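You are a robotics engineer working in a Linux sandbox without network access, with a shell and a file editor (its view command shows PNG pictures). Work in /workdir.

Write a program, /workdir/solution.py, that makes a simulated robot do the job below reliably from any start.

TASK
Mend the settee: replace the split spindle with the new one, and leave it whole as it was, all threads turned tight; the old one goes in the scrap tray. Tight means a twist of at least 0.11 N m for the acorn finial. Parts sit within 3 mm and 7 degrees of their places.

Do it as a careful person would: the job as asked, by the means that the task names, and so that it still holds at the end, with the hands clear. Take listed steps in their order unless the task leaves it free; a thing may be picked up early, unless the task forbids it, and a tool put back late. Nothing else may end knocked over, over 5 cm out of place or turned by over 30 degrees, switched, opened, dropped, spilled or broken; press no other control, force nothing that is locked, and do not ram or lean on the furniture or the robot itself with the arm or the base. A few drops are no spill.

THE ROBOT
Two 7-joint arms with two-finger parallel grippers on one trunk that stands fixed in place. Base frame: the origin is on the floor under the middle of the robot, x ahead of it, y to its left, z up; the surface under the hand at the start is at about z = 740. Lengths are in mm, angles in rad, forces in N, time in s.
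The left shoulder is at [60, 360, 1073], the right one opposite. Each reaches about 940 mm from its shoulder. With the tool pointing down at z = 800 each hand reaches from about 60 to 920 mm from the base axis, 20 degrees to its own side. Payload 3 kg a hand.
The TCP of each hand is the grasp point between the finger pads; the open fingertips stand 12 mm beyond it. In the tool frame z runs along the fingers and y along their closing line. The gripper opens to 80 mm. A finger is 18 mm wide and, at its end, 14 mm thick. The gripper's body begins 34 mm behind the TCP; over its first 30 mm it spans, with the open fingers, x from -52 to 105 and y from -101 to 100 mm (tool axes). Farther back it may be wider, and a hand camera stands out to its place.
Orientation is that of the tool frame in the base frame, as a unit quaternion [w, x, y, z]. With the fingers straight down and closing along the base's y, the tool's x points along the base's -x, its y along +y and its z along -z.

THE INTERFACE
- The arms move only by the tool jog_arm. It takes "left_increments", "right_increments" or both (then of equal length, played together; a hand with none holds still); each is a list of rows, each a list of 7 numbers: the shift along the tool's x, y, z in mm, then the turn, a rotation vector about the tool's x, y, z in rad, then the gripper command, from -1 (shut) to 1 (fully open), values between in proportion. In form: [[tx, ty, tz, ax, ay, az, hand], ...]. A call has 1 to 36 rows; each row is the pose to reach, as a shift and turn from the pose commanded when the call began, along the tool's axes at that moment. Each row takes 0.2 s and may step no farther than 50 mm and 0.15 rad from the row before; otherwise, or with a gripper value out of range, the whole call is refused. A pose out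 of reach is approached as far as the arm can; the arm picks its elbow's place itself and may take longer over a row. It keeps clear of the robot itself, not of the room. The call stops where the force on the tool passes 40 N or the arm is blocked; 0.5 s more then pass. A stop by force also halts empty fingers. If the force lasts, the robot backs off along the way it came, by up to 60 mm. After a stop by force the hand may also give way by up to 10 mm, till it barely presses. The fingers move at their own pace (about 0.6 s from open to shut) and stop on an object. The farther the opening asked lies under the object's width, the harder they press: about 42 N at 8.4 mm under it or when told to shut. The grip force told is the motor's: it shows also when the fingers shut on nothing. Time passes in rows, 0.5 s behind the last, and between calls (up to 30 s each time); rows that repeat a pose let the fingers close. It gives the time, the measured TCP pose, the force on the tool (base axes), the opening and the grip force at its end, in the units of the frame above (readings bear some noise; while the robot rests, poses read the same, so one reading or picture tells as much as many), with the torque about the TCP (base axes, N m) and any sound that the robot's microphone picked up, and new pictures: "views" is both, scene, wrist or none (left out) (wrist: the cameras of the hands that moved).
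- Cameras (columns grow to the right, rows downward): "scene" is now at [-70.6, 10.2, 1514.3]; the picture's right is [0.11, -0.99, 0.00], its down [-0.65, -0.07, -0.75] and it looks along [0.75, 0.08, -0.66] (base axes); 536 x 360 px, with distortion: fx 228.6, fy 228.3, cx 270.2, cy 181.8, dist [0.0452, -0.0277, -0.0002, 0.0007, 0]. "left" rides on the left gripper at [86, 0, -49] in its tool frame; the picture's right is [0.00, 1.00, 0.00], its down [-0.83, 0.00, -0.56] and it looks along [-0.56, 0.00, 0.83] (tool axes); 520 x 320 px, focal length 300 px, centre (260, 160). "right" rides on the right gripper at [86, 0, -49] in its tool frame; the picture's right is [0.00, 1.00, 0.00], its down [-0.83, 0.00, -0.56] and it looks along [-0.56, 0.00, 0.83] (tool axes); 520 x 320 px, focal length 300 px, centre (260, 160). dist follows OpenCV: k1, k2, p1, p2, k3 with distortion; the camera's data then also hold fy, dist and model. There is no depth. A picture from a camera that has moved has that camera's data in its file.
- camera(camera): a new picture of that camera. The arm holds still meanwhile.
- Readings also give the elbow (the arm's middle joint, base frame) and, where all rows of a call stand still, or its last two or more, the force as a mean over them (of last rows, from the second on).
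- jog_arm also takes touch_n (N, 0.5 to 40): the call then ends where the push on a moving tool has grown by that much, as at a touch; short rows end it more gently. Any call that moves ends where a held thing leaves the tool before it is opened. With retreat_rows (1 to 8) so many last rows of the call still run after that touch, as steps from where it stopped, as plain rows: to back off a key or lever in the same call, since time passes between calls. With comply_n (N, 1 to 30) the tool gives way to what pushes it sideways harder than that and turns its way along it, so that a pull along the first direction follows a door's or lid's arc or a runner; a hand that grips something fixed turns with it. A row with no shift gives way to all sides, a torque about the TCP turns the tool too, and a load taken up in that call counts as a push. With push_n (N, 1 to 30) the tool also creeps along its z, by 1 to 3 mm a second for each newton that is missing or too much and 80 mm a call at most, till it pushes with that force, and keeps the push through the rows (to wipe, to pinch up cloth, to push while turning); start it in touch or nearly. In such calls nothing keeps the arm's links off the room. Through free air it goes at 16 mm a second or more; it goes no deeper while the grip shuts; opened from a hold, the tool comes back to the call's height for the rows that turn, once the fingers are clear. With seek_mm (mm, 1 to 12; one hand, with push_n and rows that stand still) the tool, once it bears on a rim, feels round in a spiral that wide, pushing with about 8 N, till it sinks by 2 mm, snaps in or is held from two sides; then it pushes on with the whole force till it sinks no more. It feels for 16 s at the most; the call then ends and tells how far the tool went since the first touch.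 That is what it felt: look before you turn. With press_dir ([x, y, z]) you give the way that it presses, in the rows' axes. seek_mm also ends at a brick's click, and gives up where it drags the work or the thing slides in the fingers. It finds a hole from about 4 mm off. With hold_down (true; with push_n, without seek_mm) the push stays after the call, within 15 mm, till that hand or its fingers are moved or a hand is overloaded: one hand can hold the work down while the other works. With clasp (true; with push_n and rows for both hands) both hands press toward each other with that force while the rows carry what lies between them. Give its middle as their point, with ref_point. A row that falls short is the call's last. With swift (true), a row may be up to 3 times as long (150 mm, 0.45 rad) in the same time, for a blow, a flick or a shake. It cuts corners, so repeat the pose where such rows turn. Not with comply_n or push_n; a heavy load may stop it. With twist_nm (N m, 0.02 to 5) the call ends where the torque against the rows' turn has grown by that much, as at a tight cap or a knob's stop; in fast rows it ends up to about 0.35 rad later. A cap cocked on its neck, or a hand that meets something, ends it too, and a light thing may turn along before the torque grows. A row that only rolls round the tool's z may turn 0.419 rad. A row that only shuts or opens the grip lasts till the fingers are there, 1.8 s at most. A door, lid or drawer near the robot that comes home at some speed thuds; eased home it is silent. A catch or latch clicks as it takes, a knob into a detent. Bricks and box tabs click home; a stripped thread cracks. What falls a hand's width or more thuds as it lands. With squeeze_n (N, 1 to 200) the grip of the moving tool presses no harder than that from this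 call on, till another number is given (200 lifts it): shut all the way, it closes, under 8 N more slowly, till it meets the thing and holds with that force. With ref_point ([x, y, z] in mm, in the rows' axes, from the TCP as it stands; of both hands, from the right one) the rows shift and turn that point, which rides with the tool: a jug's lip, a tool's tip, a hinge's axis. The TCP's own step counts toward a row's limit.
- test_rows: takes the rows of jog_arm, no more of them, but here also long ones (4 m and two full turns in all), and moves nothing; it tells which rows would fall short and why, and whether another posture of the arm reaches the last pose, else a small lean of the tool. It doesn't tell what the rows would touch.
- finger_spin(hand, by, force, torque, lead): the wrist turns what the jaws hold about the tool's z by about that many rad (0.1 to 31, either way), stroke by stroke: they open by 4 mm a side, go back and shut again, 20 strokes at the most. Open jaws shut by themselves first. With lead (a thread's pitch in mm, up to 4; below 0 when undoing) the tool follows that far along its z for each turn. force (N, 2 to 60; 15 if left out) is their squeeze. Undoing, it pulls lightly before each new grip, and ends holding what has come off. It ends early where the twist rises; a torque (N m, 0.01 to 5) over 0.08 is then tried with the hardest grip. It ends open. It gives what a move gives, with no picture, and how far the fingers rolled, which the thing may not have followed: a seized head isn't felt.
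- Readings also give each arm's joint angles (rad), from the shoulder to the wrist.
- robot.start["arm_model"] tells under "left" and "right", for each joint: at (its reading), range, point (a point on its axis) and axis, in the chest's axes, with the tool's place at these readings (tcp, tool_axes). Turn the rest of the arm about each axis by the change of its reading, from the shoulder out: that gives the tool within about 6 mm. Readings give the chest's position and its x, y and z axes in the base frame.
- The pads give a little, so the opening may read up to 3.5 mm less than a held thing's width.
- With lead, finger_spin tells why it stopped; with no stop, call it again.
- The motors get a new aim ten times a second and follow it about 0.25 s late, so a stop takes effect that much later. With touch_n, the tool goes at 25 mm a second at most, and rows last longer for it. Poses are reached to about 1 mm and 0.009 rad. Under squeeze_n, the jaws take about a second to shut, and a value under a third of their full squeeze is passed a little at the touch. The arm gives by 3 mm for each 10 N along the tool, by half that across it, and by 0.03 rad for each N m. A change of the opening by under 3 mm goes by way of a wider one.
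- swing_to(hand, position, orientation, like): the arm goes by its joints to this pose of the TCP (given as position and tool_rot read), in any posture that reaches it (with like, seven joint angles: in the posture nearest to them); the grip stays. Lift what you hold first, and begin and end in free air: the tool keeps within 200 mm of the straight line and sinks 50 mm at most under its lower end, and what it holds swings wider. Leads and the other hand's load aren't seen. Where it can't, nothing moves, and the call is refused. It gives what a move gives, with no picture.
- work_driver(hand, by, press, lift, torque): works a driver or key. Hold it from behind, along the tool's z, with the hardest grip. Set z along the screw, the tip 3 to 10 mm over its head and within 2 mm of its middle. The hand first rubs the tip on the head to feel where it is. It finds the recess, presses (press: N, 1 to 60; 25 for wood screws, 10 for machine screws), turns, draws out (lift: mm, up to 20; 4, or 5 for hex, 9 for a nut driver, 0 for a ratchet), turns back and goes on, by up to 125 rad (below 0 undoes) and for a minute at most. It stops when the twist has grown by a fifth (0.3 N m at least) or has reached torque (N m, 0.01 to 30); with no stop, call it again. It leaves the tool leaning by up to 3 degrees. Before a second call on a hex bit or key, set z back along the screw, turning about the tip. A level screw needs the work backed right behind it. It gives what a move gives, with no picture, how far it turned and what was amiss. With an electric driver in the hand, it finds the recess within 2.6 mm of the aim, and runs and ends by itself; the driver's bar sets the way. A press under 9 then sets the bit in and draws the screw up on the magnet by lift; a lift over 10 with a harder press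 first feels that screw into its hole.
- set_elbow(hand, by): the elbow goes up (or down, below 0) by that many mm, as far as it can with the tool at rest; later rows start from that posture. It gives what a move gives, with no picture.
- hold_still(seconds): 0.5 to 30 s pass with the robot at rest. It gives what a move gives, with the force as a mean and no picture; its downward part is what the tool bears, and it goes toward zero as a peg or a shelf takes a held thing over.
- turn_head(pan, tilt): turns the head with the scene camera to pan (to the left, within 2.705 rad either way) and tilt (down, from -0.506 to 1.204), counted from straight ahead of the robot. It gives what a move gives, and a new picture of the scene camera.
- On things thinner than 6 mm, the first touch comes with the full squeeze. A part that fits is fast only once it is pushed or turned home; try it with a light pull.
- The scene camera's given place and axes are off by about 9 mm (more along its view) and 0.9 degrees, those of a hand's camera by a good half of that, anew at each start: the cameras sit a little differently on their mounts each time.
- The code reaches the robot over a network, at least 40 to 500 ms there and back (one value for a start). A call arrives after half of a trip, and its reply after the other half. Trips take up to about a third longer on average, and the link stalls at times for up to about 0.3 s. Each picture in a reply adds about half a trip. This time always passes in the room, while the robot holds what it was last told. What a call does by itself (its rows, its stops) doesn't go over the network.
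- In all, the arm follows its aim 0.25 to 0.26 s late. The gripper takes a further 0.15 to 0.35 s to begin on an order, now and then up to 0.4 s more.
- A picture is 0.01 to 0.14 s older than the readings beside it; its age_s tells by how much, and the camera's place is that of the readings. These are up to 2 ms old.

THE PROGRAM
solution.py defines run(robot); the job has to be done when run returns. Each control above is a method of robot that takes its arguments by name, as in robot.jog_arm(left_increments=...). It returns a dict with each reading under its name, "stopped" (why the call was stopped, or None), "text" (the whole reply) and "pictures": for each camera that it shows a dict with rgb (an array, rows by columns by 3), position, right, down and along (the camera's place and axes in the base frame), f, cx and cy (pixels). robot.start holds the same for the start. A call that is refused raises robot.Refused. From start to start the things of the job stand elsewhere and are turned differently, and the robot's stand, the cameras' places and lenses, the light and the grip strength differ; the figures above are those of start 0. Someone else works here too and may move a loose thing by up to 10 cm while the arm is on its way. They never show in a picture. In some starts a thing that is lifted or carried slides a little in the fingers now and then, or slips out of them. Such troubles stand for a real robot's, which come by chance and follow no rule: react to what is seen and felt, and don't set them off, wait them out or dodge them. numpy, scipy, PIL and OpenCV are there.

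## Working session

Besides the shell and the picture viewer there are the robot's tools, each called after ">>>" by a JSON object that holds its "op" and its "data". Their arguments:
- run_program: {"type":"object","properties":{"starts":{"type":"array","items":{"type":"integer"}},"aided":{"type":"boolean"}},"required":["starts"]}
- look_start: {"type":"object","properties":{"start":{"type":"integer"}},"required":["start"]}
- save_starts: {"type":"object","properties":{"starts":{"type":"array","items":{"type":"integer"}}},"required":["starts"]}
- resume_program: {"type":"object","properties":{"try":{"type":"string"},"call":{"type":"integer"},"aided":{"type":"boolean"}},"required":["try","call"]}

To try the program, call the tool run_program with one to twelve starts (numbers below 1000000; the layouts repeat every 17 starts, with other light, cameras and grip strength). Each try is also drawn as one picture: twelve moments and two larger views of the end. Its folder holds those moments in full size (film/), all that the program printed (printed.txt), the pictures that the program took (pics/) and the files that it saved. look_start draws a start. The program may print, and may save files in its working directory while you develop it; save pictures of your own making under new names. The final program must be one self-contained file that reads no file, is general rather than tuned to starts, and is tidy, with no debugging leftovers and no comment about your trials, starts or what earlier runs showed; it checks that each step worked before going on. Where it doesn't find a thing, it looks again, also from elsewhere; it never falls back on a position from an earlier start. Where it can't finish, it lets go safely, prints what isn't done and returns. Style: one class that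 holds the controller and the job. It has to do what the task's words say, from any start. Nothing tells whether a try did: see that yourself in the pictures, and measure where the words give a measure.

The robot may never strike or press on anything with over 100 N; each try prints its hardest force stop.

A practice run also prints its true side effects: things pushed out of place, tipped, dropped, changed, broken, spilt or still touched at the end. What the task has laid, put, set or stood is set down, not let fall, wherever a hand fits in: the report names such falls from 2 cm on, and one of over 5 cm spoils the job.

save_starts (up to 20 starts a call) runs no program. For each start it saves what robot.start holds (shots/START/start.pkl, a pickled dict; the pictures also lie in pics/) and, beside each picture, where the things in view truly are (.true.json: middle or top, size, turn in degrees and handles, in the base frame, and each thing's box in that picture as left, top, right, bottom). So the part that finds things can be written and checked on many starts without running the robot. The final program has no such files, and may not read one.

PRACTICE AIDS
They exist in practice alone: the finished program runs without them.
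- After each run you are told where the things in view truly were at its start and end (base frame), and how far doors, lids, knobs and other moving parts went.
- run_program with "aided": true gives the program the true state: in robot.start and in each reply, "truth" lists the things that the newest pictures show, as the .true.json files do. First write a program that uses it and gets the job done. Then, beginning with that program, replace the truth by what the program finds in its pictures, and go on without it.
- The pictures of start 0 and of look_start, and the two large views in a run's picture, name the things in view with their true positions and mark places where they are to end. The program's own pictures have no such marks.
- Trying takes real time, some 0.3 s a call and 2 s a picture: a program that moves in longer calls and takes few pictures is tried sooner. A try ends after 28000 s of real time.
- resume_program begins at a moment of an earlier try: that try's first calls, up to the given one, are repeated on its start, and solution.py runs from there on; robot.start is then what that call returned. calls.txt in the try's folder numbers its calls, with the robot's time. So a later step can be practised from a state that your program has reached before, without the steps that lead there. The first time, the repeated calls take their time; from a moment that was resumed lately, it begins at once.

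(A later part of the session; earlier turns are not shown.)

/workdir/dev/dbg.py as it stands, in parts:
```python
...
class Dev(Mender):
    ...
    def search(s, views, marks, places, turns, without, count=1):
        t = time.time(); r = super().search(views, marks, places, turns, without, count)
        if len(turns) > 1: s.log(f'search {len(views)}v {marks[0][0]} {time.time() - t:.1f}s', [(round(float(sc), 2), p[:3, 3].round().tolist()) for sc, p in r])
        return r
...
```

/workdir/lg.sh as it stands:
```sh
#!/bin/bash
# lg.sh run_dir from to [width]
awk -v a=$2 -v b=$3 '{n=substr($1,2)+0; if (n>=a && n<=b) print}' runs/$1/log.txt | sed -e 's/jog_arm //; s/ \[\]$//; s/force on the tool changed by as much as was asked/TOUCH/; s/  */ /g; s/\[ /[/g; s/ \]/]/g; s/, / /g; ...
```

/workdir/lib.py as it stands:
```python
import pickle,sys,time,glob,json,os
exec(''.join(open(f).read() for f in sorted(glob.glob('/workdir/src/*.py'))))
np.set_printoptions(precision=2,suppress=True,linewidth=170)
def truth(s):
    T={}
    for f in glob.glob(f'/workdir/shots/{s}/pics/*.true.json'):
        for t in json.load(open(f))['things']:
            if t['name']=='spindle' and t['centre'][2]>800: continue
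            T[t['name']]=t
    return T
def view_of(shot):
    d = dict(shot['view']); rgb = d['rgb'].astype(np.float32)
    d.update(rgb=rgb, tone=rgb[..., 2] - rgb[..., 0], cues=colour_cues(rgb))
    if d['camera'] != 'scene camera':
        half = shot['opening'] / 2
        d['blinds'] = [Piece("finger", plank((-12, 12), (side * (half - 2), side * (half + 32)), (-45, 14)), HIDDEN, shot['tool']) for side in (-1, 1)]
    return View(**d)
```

```bash
cd /workdir; ./lg.sh 033_start71 144 175 230; echo; ./lg.sh 033_start80 164 196 230; echo; ./lg.sh 033_start72 140 175 200 | head -20
```

```text
#144 t322 r10.1 refit 2v 0.9s settee 0.99 | settee [411.2 25.3 738.3] r[-0. -0. -96.5] m0.99/872 | crest rail d[-0. 0. 6.] r[0. -2.7 0.] m0.97/229 | right bobbin d[0. 0. 2.2] m0.80/69 | right arm rest d[0.4 0.5 0.3] r[4. 4.1 51.9]
#144 t322 r10.1 ===== swing the arm rest aside state saved
#146 t330 r10.2 route 2 legs 0.2s
#149 t336 r10.3 refit 1v 0.7s settee 0.96 | settee [410.5 25.1 738.3] r[-0. -0. -96.5] m0.96/390
#152 t341 r10.3 right [360.5 -74.4 850.8] F [-0.4 0.5 0.9] T [0.03 0.03 -0.01] op 35.9 w2.69 
#153 t343 r10.3 right [360.4 -74.3 850.8] F [0.4 -1.1 -0.7] T [0.02 0.02 0.0] op 17.9 w2.69 
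#154 t345 r10.4 right [360.2 -74.1 866.7] F [0.3 -0.7 -0.3] T [-0.01 -0.01 -0.02] op 17.9 w2.62 
#155 t347 r10.4 hold_still right [360.2 -74.2 866.5] F [-0.3 -0.9 -1.0] T [-0.01 0.01 0.02] op 17.9 w2.62 
#156 t348 r10.4 right [359.3 -74.2 850.7] F [-0.3 0.7 -0.5] T [0.0 0.0 -0.01] op 17.9 w2.69 
#156 t348 r10.4 TROUBLE: RuntimeError('the split spindle does not come out') ['scrap_split_spindle' 'pull_out']
#156 t348 r10.4 ===== TROUBLE state saved
#157 t350 r10.5 right [359.7 -75.1 866.3] F [-1.0 -0.2 -0.1] T [0.03 0.01 -0.01] op 17.9 w2.62 
#158 t352 r10.5 hold_still right [359.8 -75.1 866.2] F [0.3 0.7 0.3] T [-0.01 -0.02 0.0] op 17.9 w2.62 
#159 t355 r10.5 right [361.5 -73.2 926.6] F [0.3 0.5 0.9] T [0.0 -0.03 -0.03] op 17.9 w2.41 
#161 t357 r10.6 refit 1v 0.3s settee 0.98 | settee [410.1 25.1 738.3] r[-0. -0. -96.4] m0.98/347
#163 t360 r10.6 refit 2v 1.1s settee 0.99 | settee [410. 25.2 738.3] r[-0. -0. -96.5] m0.99/512 | crest rail d[-0. 0. 5.7] r[0. -2.6 0.] m0.95/118 | right bobbin d[0. 0. 1.9] m0.89/78 | right arm rest d[0.1 0.3 0.6] r[3.8 4. 51.8]
#163 t360 r10.7 route 2 legs 0.2s
#168 t367 r10.8 search 2v dark 1.1s [(0.63 [668.0 -112.0 738.0]) (0.29 [604.0 272.0 738.0]) (0.27 [780.0 -88.0 738.0])]
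#170 t370 r10.8 search 1v dark 0.0s [(0.7 [668.0 -114.0 738.0])]
#172 t373 r10.9 search 1v dark 0.1s [(0.63 [666.0 -112.0 738.0])]
#173 t375 r10.9 right [664.5 -117.4 799.2] F [0.0 0.9 0.8] T [-0.02 -0.03 -0.01] op 17.9 w1.69 
#174 t378 r10.9 right [664.3 -117.3 764.4] F [-0.8 0.0 0.9] T [-0.02 0.01 0.01] op 17.9 w1.64 row 2 (right TOUCH

#164 t380 r9.7 refit 2v 2.6s settee 0.93 | settee [693.5 22.5 738.] r[-0. -0. -116.8] m0.91/853 | crest rail d[-0.1 0. 6.4] r[0. -2.9 0.] m0.98/215 | right bobbin d[0. 0. 2.1] m0.83/104 | right arm rest d[0. 0.2 0.8] r[4.5 3. 51.]
#164 t380 r9.7 ===== swing the arm rest aside state saved
#166 t389 r9.9 route 2 legs 0.5s
#169 t396 r9.9 refit 1v 1.2s settee 0.98 | settee [693.6 22.4 738.] r[-0. -0. -116.6] m0.98/475
#174 t404 r10.0 right [609.7 -54.2 852.6] F [-0.3 -1.0 0.5] T [0.03 -0.06 -0.02] op 35.9 w2.47 
#175 t405 r10.0 right [609.7 -54.0 852.3] F [1.0 0.8 1.0] T [0.02 -0.01 -0.01] op 17.9 w2.47 
#176 t408 r10.0 right [611.2 -55.1 866.8] F [0.1 -1.2 -0.7] T [-0.01 -0.02 0.01] op 17.9 w2.44 
#177 t410 r10.1 hold_still right [611.2 -55.0 866.8] F [0.5 -0.2 -1.0] T [-0.01 0.0 -0.02] op 17.9 w2.44 
#178 t411 r10.1 right [611.0 -54.2 851.6] F [0.3 0.5 1.7] T [0.01 0.0 0.01] op 17.9 w2.47 
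#178 t411 r10.1 TROUBLE: RuntimeError('the split spindle does not come out') ['scrap_split_spindle' 'pull_out']
#178 t411 r10.1 ===== TROUBLE state saved
#179 t413 r10.1 right [609.6 -55.2 868.3] F [0.2 0.0 0.4] T [-0.03 -0.03 0.0] op 17.9 w2.44 
#180 t415 r10.1 hold_still right [609.7 -55.2 868.1] F [0.2 -0.8 0.0] T [-0.01 -0.01 0.04] op 17.9 w2.44 
#181 t418 r10.2 right [610.7 -54.6 928.5] F [-0.1 -0.3 -0.3] T [0.01 0.01 -0.02] op 17.9 w2.34 
#183 t420 r10.2 refit 1v 0.5s settee 0.98 | settee [693. 21.6 738.] r[-0. -0. -116.3] m0.97/342
#185 t424 r10.2 refit 2v 0.7s settee 0.91 | settee [693.3 21.5 738.] r[-0. -0. -116.2] m0.90/667 | crest rail d[-0. 0. 6.] r[0. -2.7 0.] m0.96/107 | right bobbin d[0. 0. 2.2] m0.87/104 | right arm rest d[0. 0.3 0.6] r[4. 3.1 50.5]
#189 t430 r10.4 search 2v dark 2.6s [(0.54 [588.0 -208.0 738.0]) (0.28 [620.0 -112.0 738.0]) (0.23 [260.0 -128.0 738.0])]
#191 t433 r10.4 search 1v dark 0.1s [(0.69 [588.0 -212.0 738.0])]
#193 t436 r10.5 search 1v dark 0.0s [(0.65 [588.0 -210.0 738.0])]
#194 t439 r10.5 right [590.6 -216.3 803.7] F [0.3 0.0 0.1] T [-0.01 -0.04 -0.03] op 17.9 w1.51 
#195 t441 r10.5 right [591.3 -217.0 764.9] F [0.1 -0.7 -0.9] T [-0.01 0.0 0.03] op 17.9 w1.46 row 2 (right TOUCH

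#141 t296 r8.9 right [439.8 -99.2 881.5] F [-0.6 -1.0 -0.3] T [0.03 0.02 0.0] op 25.5 w1.55 
#142 t304 r9.2 right [461.8 -155.5 885.4] F [-0.2 0.6 0.3] T [0.0 0.04 -0.02] op 25.5 w0.40 
#143 t306 r9.3 right [468.7 -160.9 887.1] F [-1.2 0.2 -0.1] T [-0.02 -0.02 0.11] op 25.5 w0.25 
#144 t307 r9.3 right [467.7 -160.9 882.7] F [-0.5 0.3 0.1] T [0.06 -0.01 -0.05] op 25.5 w0.25 
#148 t313 r9.4 refit 1v 0.5s settee 0.75 | settee [476.6 3.6 739.5] r[-0. -0. -90.4] m0.98/328
#150 t316 r9.5 refit 2v 1.8s settee 0.98 | settee [476.4 3.4 739.5] r[-0. -0. -90.4] m0.99/585 | crest rail d[0.2 0. 0.1] r[0. 0.2 0.] m0.95/244 | right bobbin d[0. 0. -0.] m0.92/59 | right arm rest d
#150 t316 r9.5 ===== swing the arm rest aside state saved
#153 t323 r9.5 refit 1v 0.6s settee 0.99 | settee [476.4 3.6 739.5] r[-0. -0. -90.4] m0.99/401
#158 t330 r9.6 right [436.3 -101.5 853.9] F [-0.3 0.0 0.3] T [-0.01 0.02 0.0] op 36.5 w2.59 
#159 t331 r9.6 right [436.1 -101.4 853.9] F [-1.2 0.1 -0.4] T [-0.01 -0.04 0.0] op 17.9 w2.62 
#160 t333 r9.6 right [434.9 -100.4 868.6] F [-0.2 0.6 -0.9] T [0.0 0.01 -0.01] op 17.9 w2.57 
#161 t335 r9.6 hold_still right [434.9 -100.4 868.6] F [0.3 0.2 -0.1] T [0.0 0.03 0.0] op 17.9 w2.57 
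#162 t336 r9.7 right [435.9 -100.8 915.2] F [-0.2 -0.5 0.4] T [-0.02 0.01 -0.01] op 17.9 w2.43 
#162 t336 r9.7 route 3 legs 2.4s
#166 t343 r9.8 search 1v dark 0.2s [(0.62 [694.0 -96.0 739.0])]
#167 t345 r9.8 right [693.2 -102.0 805.5] F [-0.5 -0.4 0.9] T [-0.05 0.0 0.01] op 17.9 w1.95 
#168 t347 r9.8 right [696.2 -103.4 770.8] F [-0.1 -0.2 -0.7] T [0.04 0.0 -0.01] op 18.3 w1.92 row 2 (right TOUCH
```

```bash
cd /workdir; grep -h "hold_still" runs/03[123]_start*/log.txt | python3 -c "
import sys,re
sp=[];fi=[]
for l in sys.stdin:
    m=re.search(r'F \[([^\]]*)\].* op ([\d.]+)',l)
    f=[float(x) for x in re.split(r'[ ,]+',m.group(1).strip())]
    (sp if float(m.group(2))<21 else fi).append(f[2])
print('spindle',sorted(sp)); print('finial',sorted(fi))
"; for s in 69 78 73; do echo == $s; grep -n "TROUBLE:" runs/033_start$s/log.txt; done
```

```text
spindle [-1.0, -1.0, -0.9, -0.7, -0.7, -0.6, -0.5, -0.2, -0.1, 0.0, 0.0, 0.2, 0.3, 0.4, 0.5]
finial [-5.4, -5.0, -4.6, -4.5, -4.4, -4.4, -4.3, -4.3, -4.2, -4.1, -4.1, -4.0, -3.9, -3.9, -3.9, -3.8, -3.8, -3.6, -3.5, -3.4, -3.4, -3.4, -3.3, -3.2, -1.0, -0.9, -0.6, -0.6, -0.5, -0.5, -0.3, -0.3, -0.1, 0.0, 0.0, 0.5, 0.5]
== 69
== 78
192:#335 t615 r16.5 TROUBLE: RuntimeError('the left finial is not where it was') ['tighten_far_finial', 'reach_for_finial', 'reach_for']
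== 73
133:#196 t411 r10.7 TROUBLE: Refused('it found no way there; nothing moved') ['fit_new_spindle', 'bring_over_seat', 'go', 'call', 'call', 'g', 'call', '_answer']
```

```bash
cd /workdir; ./lg.sh 033_start69 0 75 260; echo; ./lg.sh 033_start78 325 350 260
```

```text
#5 t6 r0.2 search 3v blue 5.5s [(1.19 [628.0 104.0 740.0])]
#11 t16 r0.4 refit 3v 3.8s settee 0.62 | settee [627.1 89.9 753.4] r[0. 0. -57.5] m0.51/533 | left camera [-9.9 5. -8.7] r[-0.4 -0.1 0.3] m0.00/0
#15 t23 r0.5 route 2 legs 0.4s
#23 t38 r0.8 refit 3v 4.7s settee 0.99 | settee [645.3 84.3 738.6] r[0. 0. -57.4] m0.99/847 | right camera [-2.8 -7. -1.8] r[0.1 -0.2 -0.2] m0.00/0
#27 t43 r1.1 refit 10v 11.7s settee 0.64 | settee [645.1 84.3 738.3] r[0. 0. -57.6] m0.63/3138 | left camera [-8.9 6.8 -7.5] r[0.4 -0.7 0.2] m0.00/0 | right camera [-1.9 -6.9 -1.4] r[0.2 -0.3 -0.1] m0.00/0
#27 t43 r1.1 ===== TROUBLE state saved
#29 t50 r1.1 right [656.9 -115.4 965.6] F [0.3 -0.1 -0.3] T [-0.03 0.03 0.01] op 48.1 w-0.95 
#29 t50 r1.1 route 2 legs 0.3s
#34 t54 r1.3 search 3v blue 4.5s [(0.82 [644.0 104.0 740.0])]
#40 t65 r1.5 refit 3v 4.0s settee 0.10 | settee [633.9 91.8 742.1] r[0. 0. -46.9] m0.13/502 | left camera [-13.2 5.8 -6.2] r[0.4 -0.8 0.3] m0.00/0
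#40 t65 r1.6 search 3v blue 7.5s [(1.34 [638.0 65.0 740.0])]
#40 t65 r1.7 refit 3v 3.2s settee 0.99 | settee [644.5 84.8 739.4] r[0. 0. -57.6] m0.99/514 | left camera [6.1 1.9 7.] r[-0.4 -0.3 0.4] m0.00/0
#44 t74 r1.8 route 2 legs 0.4s
#52 t88 r2.0 refit 3v 3.4s settee 0.99 | settee [645.1 84.7 738.9] r[0. 0. -57.4] m0.99/883 | right camera [-2.3 -6.6 -1.7] r[0.1 -0.3 -0.2] m0.00/0
#54 t90 r2.0 route 2 legs 0.1s
#57 t94 r2.2 refit 10v 9.1s settee 0.98 | settee [644.9 84.6 739.2] r[0. 0. -57.7] m0.98/3189 | left camera [6.9 2.3 7.8] r[-0.3 -0.4 0.4] m0.00/0 | right camera [-1.2 -6.4 -1.7] r[0.2 -0.4 -0.] m0.00/0
#57 t94 r2.2 blueness left spindle 1.0
#57 t94 r2.2 blueness right spindle 0.05
#57 t94 r2.3 search 10v paper 4.0s [(0.48 [826.0 425.0 739.0])]
#57 t94 r2.4 search 10v dark 7.8s [(0.64 [588.0 -144.0 739.0]) (0.3 [596.0 -272.0 739.0]) (0.24 [620.0 224.0 739.0])]
#59 t105 r2.5 search 1v dark 0.0s [(0.69 [590.0 -150.0 739.0])]
#59 t105 r2.6 search_part 10v new spindle 10.1s [(0.87 array([452. 128. 773.])) (0.58 array([440. 146. 749.])) (0.28 array([578. 308. 749.])) (0.28 array([548. 302. 749.]))]
#59 t105 r2.6 search_part 10v new spindle 0.7s [(0.53 array([668. 127. 857.])) (0.52 array([619. 203. 833.])) (0.49 array([556. 135. 833.])) (0.47 array([741. 11. 833.]))]
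#66 t124 r2.8 search_part 3v new spindle 0.2s [(0.89 array([449. 134. 773.]))]
#66 t124 r2.8 refit 3v 0.2s settee 0.95 | new spindle [452.1 133. 774.7] m0.96/166
#66 t124 r2.8 ===== find the parts state saved
#67 t126 r2.8 route 2 legs 0.1s
#70 t130 r2.8 refit 1v 0.3s settee 0.97 | settee [645. 84.6 739.2] r[0. 0. -57.8] m0.97/215
#75 t135 r2.8 left [623.1 194.9 973.7] F [-0.3 -0.3 -0.1] T [0.0 0.02 0.02] op 48.0 w0.11 

#327 t601 r16.4 refit 1v 0.3s settee 0.90 | settee [680.4 -76.1 739.5] r[-0. -0. -106.5] m0.82/320
#327 t601 r16.4 refit 1v 0.3s settee 0.90 | right finial d[-0. 0. 0.3] r[0. 0. -0.] m0.88/55
#327 t601 r16.4 ===== screw the near finial on state saved
#329 t603 r16.4 refit 1v 0.3s settee 0.93 | settee [680.6 -76.6 739.5] r[-0. -0. -106.6] m0.89/336
#331 t606 r16.5 refit 2v 0.7s settee 0.89 | settee [680.8 -76.6 739.5] r[-0. -0. -106.5] m0.85/733 | crest rail d[0. 0. -0.1] r[0. -0. 0.] m0.98/248 | right bobbin d[0. 0. 0.4] m0.85/77 | right arm rest d[-0. 0.1 0.1] r[-0.2 -1.1 -0.6] m0.92/70 | right finial 
#335 t615 r16.5 refit 1v 0.2s settee 0.86 | settee [677.6 -76.6 739.5] r[-0. -0. -106.4] m0.48/43
#335 t615 r16.5 TROUBLE: RuntimeError('the left finial is not where it was') ['tighten_far_finial' 'reach_for_finial' 'reach_for']
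#335 t615 r16.5 ===== TROUBLE state saved
#337 t619 r16.6 left [749.6 11.3 1087.1] F [-0.4 0.3 0.6] T [0.02 0.0 -0.01] op 47.8 w-2.43 ['left hand out of reach approached as far as the arm can: row 3 (row 3: the arm is stretched; short by 10.0 mm and 0.0 rad)']
#339 t622 r16.6 refit 1v 0.3s settee 0.90 | settee [680.3 -76.1 739.5] r[-0. -0. -106.3] m0.86/328
#341 t624 r16.6 refit 2v 0.8s settee 0.85 | settee [679.8 -75.8 739.5] r[-0. -0. -106.4] m0.82/848 | crest rail d[-0. 0. 0.4] r[0. -0. 0.] m0.96/259 | right bobbin d[0. 0. 1.] m0.80/78 | right arm rest d[0. 0.1 0.3] r[0. -1.3 -0.5] m0.92/72 | right finial d[-0
#343 t627 r16.7 refit 1v 0.3s settee 0.90 | settee [679.9 -75.7 739.5] r[-0. -0. -106.4] m0.86/326
#345 t629 r16.7 refit 2v 0.6s settee 0.87 | settee [679.8 -75.7 739.5] r[-0. -0. -106.4] m0.83/848 | crest rail d[-0. 0. 0.2] r[0. -0. 0.] m0.96/262 | right bobbin d[0. 0. 1.] m0.78/78 | right arm rest d[0. 0. 0.3] r[0.2 -1.6 -0.5] m0.92/73 | right finial d[-0
#348 t636 r16.8 refit 1v 0.3s settee 0.97 | settee [680.6 -77.8 739.5] r[-0. -0. -106.4] m0.96/158
#350 t639 r16.8 left [748.3 11.5 975.0] F [-0.6 0.0 -0.3] T [0.04 0.02 0.0] op 47.8 w0.70 
```

```bash
cd /workdir; cat show.py; ./lg.sh 033_start73 186 206 220
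```

```text
from lib import *
class Off(Mender):
    def __init__(s, shot):
        s.poses, s.parents, s.hand, s._tool = dict(shot['poses']), dict(shot['parents']), shot['hand'], shot['tool']
        s.table = 740.; s.holder=None; s.sheet=[]
    def tool(s, hand): return s._tool
def shots(run): return pickle.load(open(f'/workdir/runs/{run}/shots.pkl','rb'))
def draw(shot, poses=None, scale=2, overlay=True):
    m = Off(shot)
    if poses: m.poses = poses
    v = view_of(shot); img = cv2.resize(shot['view']['rgb'], None, fx=scale, fy=scale, interpolation=cv2.INTER_CUBIC)[..., ::-1].copy()
    if overlay and m.parents:
        v = m.mounted([v])[0]
        e, sh, px, nm, ow, sg = outline(v, m.others([]))
        for p in px: cv2.circle(img, tuple(int(round(c)) for c in (p + .5) * scale), 1, (0, 0, 255), -1)
    cv2.putText(img, str(shot['n']), (5, 20), 0, 0.7, (0, 255, 0), 2)
    return img
def sheet(imgs, cols, name):
    h = max(i.shape[0] for i in imgs); w = max(i.shape[1] for i in imgs)
    out = np.zeros((h * -(-len(imgs) // cols), w * cols, 3), np.uint8)
    for k, i in enumerate(imgs): out[k // cols * h:k // cols * h + i.shape[0], k % cols * w:k % cols * w + i.shape[1]] = i
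    cv2.imwrite(f'/workdir/v/{name}.png', out)
if __name__ == '__main__':
    S = shots(sys.argv[1]); ns = [int(a) for a in sys.argv[2].split(',')]
    scale = float(sys.argv[3]) if len(sys.argv) > 3 else 1.5
    sheet([draw(min(S, key=lambda s: abs(s['n'] - n)), scale=scale, overlay=len(sys.argv) < 5) for n in ns], 2 if scale > 1.2 else 3, 'show')
#186 t398 r10.6 refit 1v 0.3s settee 0.49 | new spindle [626.1 167.8 774.1] m0.83/118
#191 t404 r10.6 left [628.3 166.7 780.6] F [0.7 -0.2 1.1] T [0.03 -0.03 0.01] op 32.6 w1.53 
#192 t406 r10.6 left [628.1 166.8 780.5] F [0.1 -0.2 0.4] T [-0.01 0.0 0.0] op 17.6 w1.53 
#193 t408 r10.6 left [625.2 167.3 862.2] F [0.3 0.0 -1.1] T [0.03 0.02 -0.02] op 17.6 w1.45 
#193 t408 r10.7 route 4 legs 0.9s
#196 t411 r10.7 REFUSED swing_to it found no way there; nothing moved
#196 t411 r10.7 TROUBLE: Refused('it found no way there; nothing moved') ['fit_new_spindle' 'bring_over_seat' 'go' 'call' 'call' 'g' 'call' '_answer']
#196 t411 r10.7 ===== TROUBLE state saved
#197 t415 r10.7 left [405.0 195.9 1004.9] F [0.1 -0.9 0.4] T [0.03 -0.01 0.02] op 17.6 w1.36 
#199 t420 r10.8 refit 1v 0.4s settee 0.94 | settee [584.3 11.4 739.3] r[0. 0. -80.3] m0.96/307
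#201 t423 r10.9 refit 2v 0.8s settee 0.87 | settee [583.9 11.4 739.3] r[0. 0. -80.4] m0.86/865 | crest rail d[-0. 0. 5.1] r[0. -3.1 0.] m0.85/141 | right bobbin d[0. 0. 2.6] m0.73/36 | right arm rest d[0.1 0.5 0.9] r[4.3
#203 t426 r10.9 left [561.7 -98.2 912.8] F [0.3 -0.2 0.1] T [-0.01 -0.03 0.01] op 17.6 w-2.48 
#204 t427 r10.9 left [561.7 -99.1 912.5] F [0.3 0.5 0.9] T [-0.01 -0.01 0.01] op 17.6 w-2.48 
#205 t427 r11.0 likeliest new spindle 0.6 0.9 0.3 0.1 0.1 0.2 0.2 0.1
#205 t427 r11.0 refit 1v 0.9s settee 0.83 | new spindle [4.8 -0.1 6.8] r[-129.7 -87. 39.7] m0.89/51 | settee [583.7 11.3 739.3] r[0. 0. -80.2] m0.83/463
#206 t431 r11.0 left [561.5 -98.1 875.2] F [0.0 -0.7 -0.2] T [0.0 0.02 0.0] op 17.6 w-2.54 
```

```bash
cd /workdir; cat ed.py; cat b.sh; awk 'length>100 {print FILENAME":"FNR": "length": "$0}' src/*.py
```

```text
import re,glob
def rep(old,new,count=1):
    hits=[f for f in glob.glob('/workdir/src/*.py') if old in open(f).read()]
    assert len(hits)==1,(old,hits)
    s=open(hits[0]).read(); assert count==0 or s.count(old)==count,(old,s.count(old))
    open(hits[0],'w').write(s.replace(old,new))
def method(name,new):
    """replace a whole method or function"""
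    for f in glob.glob('/workdir/src/*.py'):
        s=open(f).read()
        m=re.search(r'^( {0,4})def '+name+r'\(.*?(?=^\1def |^\1# ---|^(?=\S)|\Z)' ,s,re.S|re.M) if re.search(r'^    def '+name+r'\(',s,re.M) else None
        if re.search(r'^    def '+name+r'\(',s,re.M):
            a=re.search(r'^    def '+name+r'\(',s,re.M).start(); m=re.search(r'^(    def |    # ---|\S)',s[a+5:].split('\n',1)[1],re.M)
            off=s.index('\n',a)+1; b=off+m.start() if m else len(s)
            open(f,'w').write(s[:a]+(new.strip('\n')+'\n\n' if new.strip() else '')+s[b:]); return
        if re.search(r'^def '+name+r'\(',s,re.M):
            a=re.search(r'^def '+name+r'\(',s,re.M).start(); off=s.index('\n',a)+1; m=re.search(r'^\S',s[off:],re.M); b=off+m.start() if m else len(s)
            open(f,'w').write(s[:a]+(new.strip('\n')+'\n\n\n' if new.strip() else '')+s[b:]); return
    raise KeyError(name)
#!/bin/bash
# b.sh runner [python assignments]
cd /workdir; r=$1; shift
{ cat src/*.py dev/dbg.py dev/$r.py; echo "RESUME=None;FIRST=0;LAST=99;TRIES=0"; for a in "$@"; do echo "$a"; done; } > solution.py
python3 -c "import solution" && date
src/c_model.py:91: 106:                ("paper", 0.3, apply(SHEET_LEAN, lattice([0], [-200, -100, 0, 100, 200], [60, 140, 220]))),
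src/c_model.py:92: 104:                ("paper", -0.8, SHEET_FOOT - (9, 0, 0)), ("paper", -0.2, lattice([5], [-230, 230], [0])))
src/c_model.py:93: 102: SPOT_MARKS = (("bare", 1.0, np.vstack([ring(12, count=4), ring(35), ring(60, count=16), ring(100)])),)
src/c_model.py:100: 103:                ("wood", -0.7, SPINDLE_CORE), ("blue", -0.5, SPINDLE_CORE), ("dark", 0.3, SPINDLE_CORE))
src/d_vision.py:21: 101:             "bare": 2 - np.max([np.abs(chroma) / 0.06, shade / 0.12, np.abs(bright) / 0.45], axis=0)}
src/f_control.py:123: 117:         return tools, gaps(np.hstack([centres, forearm]), np.append(balls[:, 3], [65] * 4 + [56, 52, 52]), obstacles)
src/f_control.py:159: 102:             level = np.array([end[:3, 3] - settee[:3, 3], -self.from_shoulder(self.hand, end[:3, 3])])
src/f_control.py:164: 101:         return poses + [frame(place, end[:3, :3]) for end in ends for place in apply(settee, BYPASS)]
src/f_control.py:175: 102:         held = [piece._replace(pose=inv(poses[0]) @ piece.pose) for piece in self.pieces(self.held())]
src/f_control.py:183: 105:         usable = (np.arange(len(q)) < 2) | ((ease > 0.1) & (margins > margins[:2].min().clip(max=BERTH)))
src/f_control.py:281: 107:             blinds = [Piece("finger", plank((-12, 12), (side * (half - 2), side * (half + 32)), (-45, 14)),
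src/f_control.py:289: 107:         tweaks = lattice([0, 0.3, 0.7], [0, -0.4, 0.4, -0.9, 0.9, -1.5, 1.5], [0, -0.2, -0.55, 0.25, 0.55])
src/f_control.py:290: 105:         poses = [viewpoint(target, distance * (1 + far), heading + aside, np.clip(dip + down, 0.15, 1.5))
src/f_control.py:307: 101:         return [view._replace(pose=view.pose @ (poses or self.poses)[view.camera]) for view in views]
src/f_control.py:349: 102:         """Fresh pictures of the whole table, of its parts from other places, and under the settee."""
src/g_find.py:10: 105:                                           [turn(z=a) for a in np.arange(72) * np.pi / 36], self.fitted())
src/g_find.py:13: 112:                 if self.first_place is not None and norm((self.poses["settee"] - before["settee"])[:3, 3]) > 35:
src/g_find.py:14: 102:                     self.first_place = self.poses["settee"] @ inv(before["settee"]) @ self.first_place
src/g_find.py:95: 103:         seat = apply(self.where("settee"), lattice(range(-114, 115, 6), range(-48, 49, 6), [SEAT_TOP]))
src/g_find.py:162: 106:         costs = self.carry_costs(self.where(name)[:3, 3], places) - 5 * bare - np.minimum(apart, 140) / 60
src/h_handle.py:46: 104:                     later[kind] = self.rate(hand, descents(goals), opening, fees, [name], least=3).min()
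src/h_handle.py:61: 103:         spreads = {mover: SLID} if mover == "settee" or self.lies(name) else {name: (6, 6, 0, 0, 0, 0)}
src/h_handle.py:113: 104:         """Take a loose part to a free spot; if the settee is in the way, move that off it meanwhile."""
src/h_handle.py:115: 102:             return norm(np.maximum(np.abs(apply(inv(settee), self.foot_of(name))[:2]) - SEAT_HALF, 0))
src/h_handle.py:148: 101:         return self.refit([view], {name: (2, 0.3, 2, 0, 0.03, 0), "settee": SLID, **(spreads or {})})
src/h_handle.py:151: 105:         """Tool poses, and costs, that set a part on a spot: as upright as may be, and easy to retake."""
src/h_handle.py:154: 105:         tilts = np.arccos(np.clip([tool_at(UP, 0, lean)[2, :3] @ grasp[2, :3] for lean in leans], -1, 1))
src/h_handle.py:159: 104:         retakes = [tool_at(18 * UP, heading_of(pose[:3, :3] @ grasp[2, :3]), -0.85) if tilts[best] > 0.8
src/h_handle.py:185: 101:         return ([upright_over(grasp, self.seat_of(name), self.facing() + aside) for aside in asides],
src/h_handle.py:189: 103:         """Tool poses, and costs, that lay a part in the tray, flat enough to settle without a fall."""
src/h_handle.py:207: 102:         """Hold a part over its seat, and see where both are; it may have slid down in the fingers."""
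src/h_handle.py:218: 105:         """Lower the held spindle into its hole; where it meets the rim, look again and try all round."""
src/h_handle.py:233: 101:         self.reach_for(name, self.pick_grasp(name, poses, 36, np.tile([0, 0.1, 0.4], 9), onward), 36)
src/h_handle.py:240: 102:         """Lift the settee a little by its crest rail, and shift it to the first goal within reach."""
src/h_handle.py:243: 105:                                [tool_at((0, 0, 4), *way) for way in lattice([0, np.pi], [-0.3, -0.45])]))
src/h_handle.py:244: 108:         runs = [[backed(rail @ grasp, HOVER), rail @ grasp, move @ rail @ grasp] for move, grasp in options]
src/h_handle.py:245: 102:         move, grasp = options[self.choose(runs, 44, np.arange(len(runs)) // 4, without=self.fitted())]
src/h_handle.py:275: 110:                         lattice(range(-160, 121, 4), range(-160, 161, 8), np.arange(-3, 4) * 0.05)), key=cost)
src/h_handle.py:298: 109:         self.reach_for(name, self.pick_grasp(name, poses, 48, np.where(apart > 30, -apart / 30, np.inf)), 48)
src/h_handle.py:337: 101:         if not (self.follow_settee([view]) and match(self.refit([view], {name: RISEN}), name) > 0.5):
src/h_handle.py:362: 101:         """A pose of the arm rest on its post; by default, one that passes over the spindle's tip."""
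src/h_handle.py:374: 106:             return [self.arm_rest_at(first, tilt=0), *map(self.arm_rest_at, np.linspace(first, goal, 10))]
src/h_handle.py:381: 101:         costs = np.where(hand_gaps(poses, 44, self.pieces(spindles)) > 1, 0.1 * np.arange(7), np.inf)
src/h_handle.py:382: 105:         runs = [[backed(pose, HOVER), *(np.array(path()) @ grasp)] for pose, grasp in zip(poses, grasps)]
src/h_handle.py:390: 102:         self.poses["crest rail"] = raised(SEATS["crest rail"], 5) @ frame(R=turn(y=-0.04 * self.sign))
src/i_steps.py:6: 110:             return max(norm(self.from_shoulder(self.hands_for(name)[0], apply(place, SEATS[name][:3, 3]))[:2])
src/i_steps.py:124: 102:         self.see_in_hand(self.arm_rest, self.picture(), {"new spindle": (0.5, 0.5, 0, 0.02, 0.02, 0)})
src/i_steps.py:127: 110:         self.carry(self.arm_rest_at(0, tilt=0) @ grasp, self.arm_rest_at(0, -2, 0) @ grasp, step=2, touch_n=6)
src/i_steps.py:158: 101:             self.fetch(name, partial(self.seatings, name), leans=[0], hands=self.hands_for(name)[:1])
src/i_steps.py:199: 108:         for name in (self.finial, self.far_finial, "crest rail", self.bobbin, self.arm_rest, "new spindle"):
src/i_steps.py:236: 105:             if self.parents[name] is None and norm(self.foot_of(name)[:2] - self.seat_of(name)[:2]) < 20:
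src/i_steps.py:237: 108:                 self.note(name, self.where("settee") @ raised(SEATS.get(name, self.socket), rise), "settee")
src/i_steps.py:265: 104:         print("Not done: " + "; ".join(text for text, _ in steps) if steps else "The settee is mended.")
```

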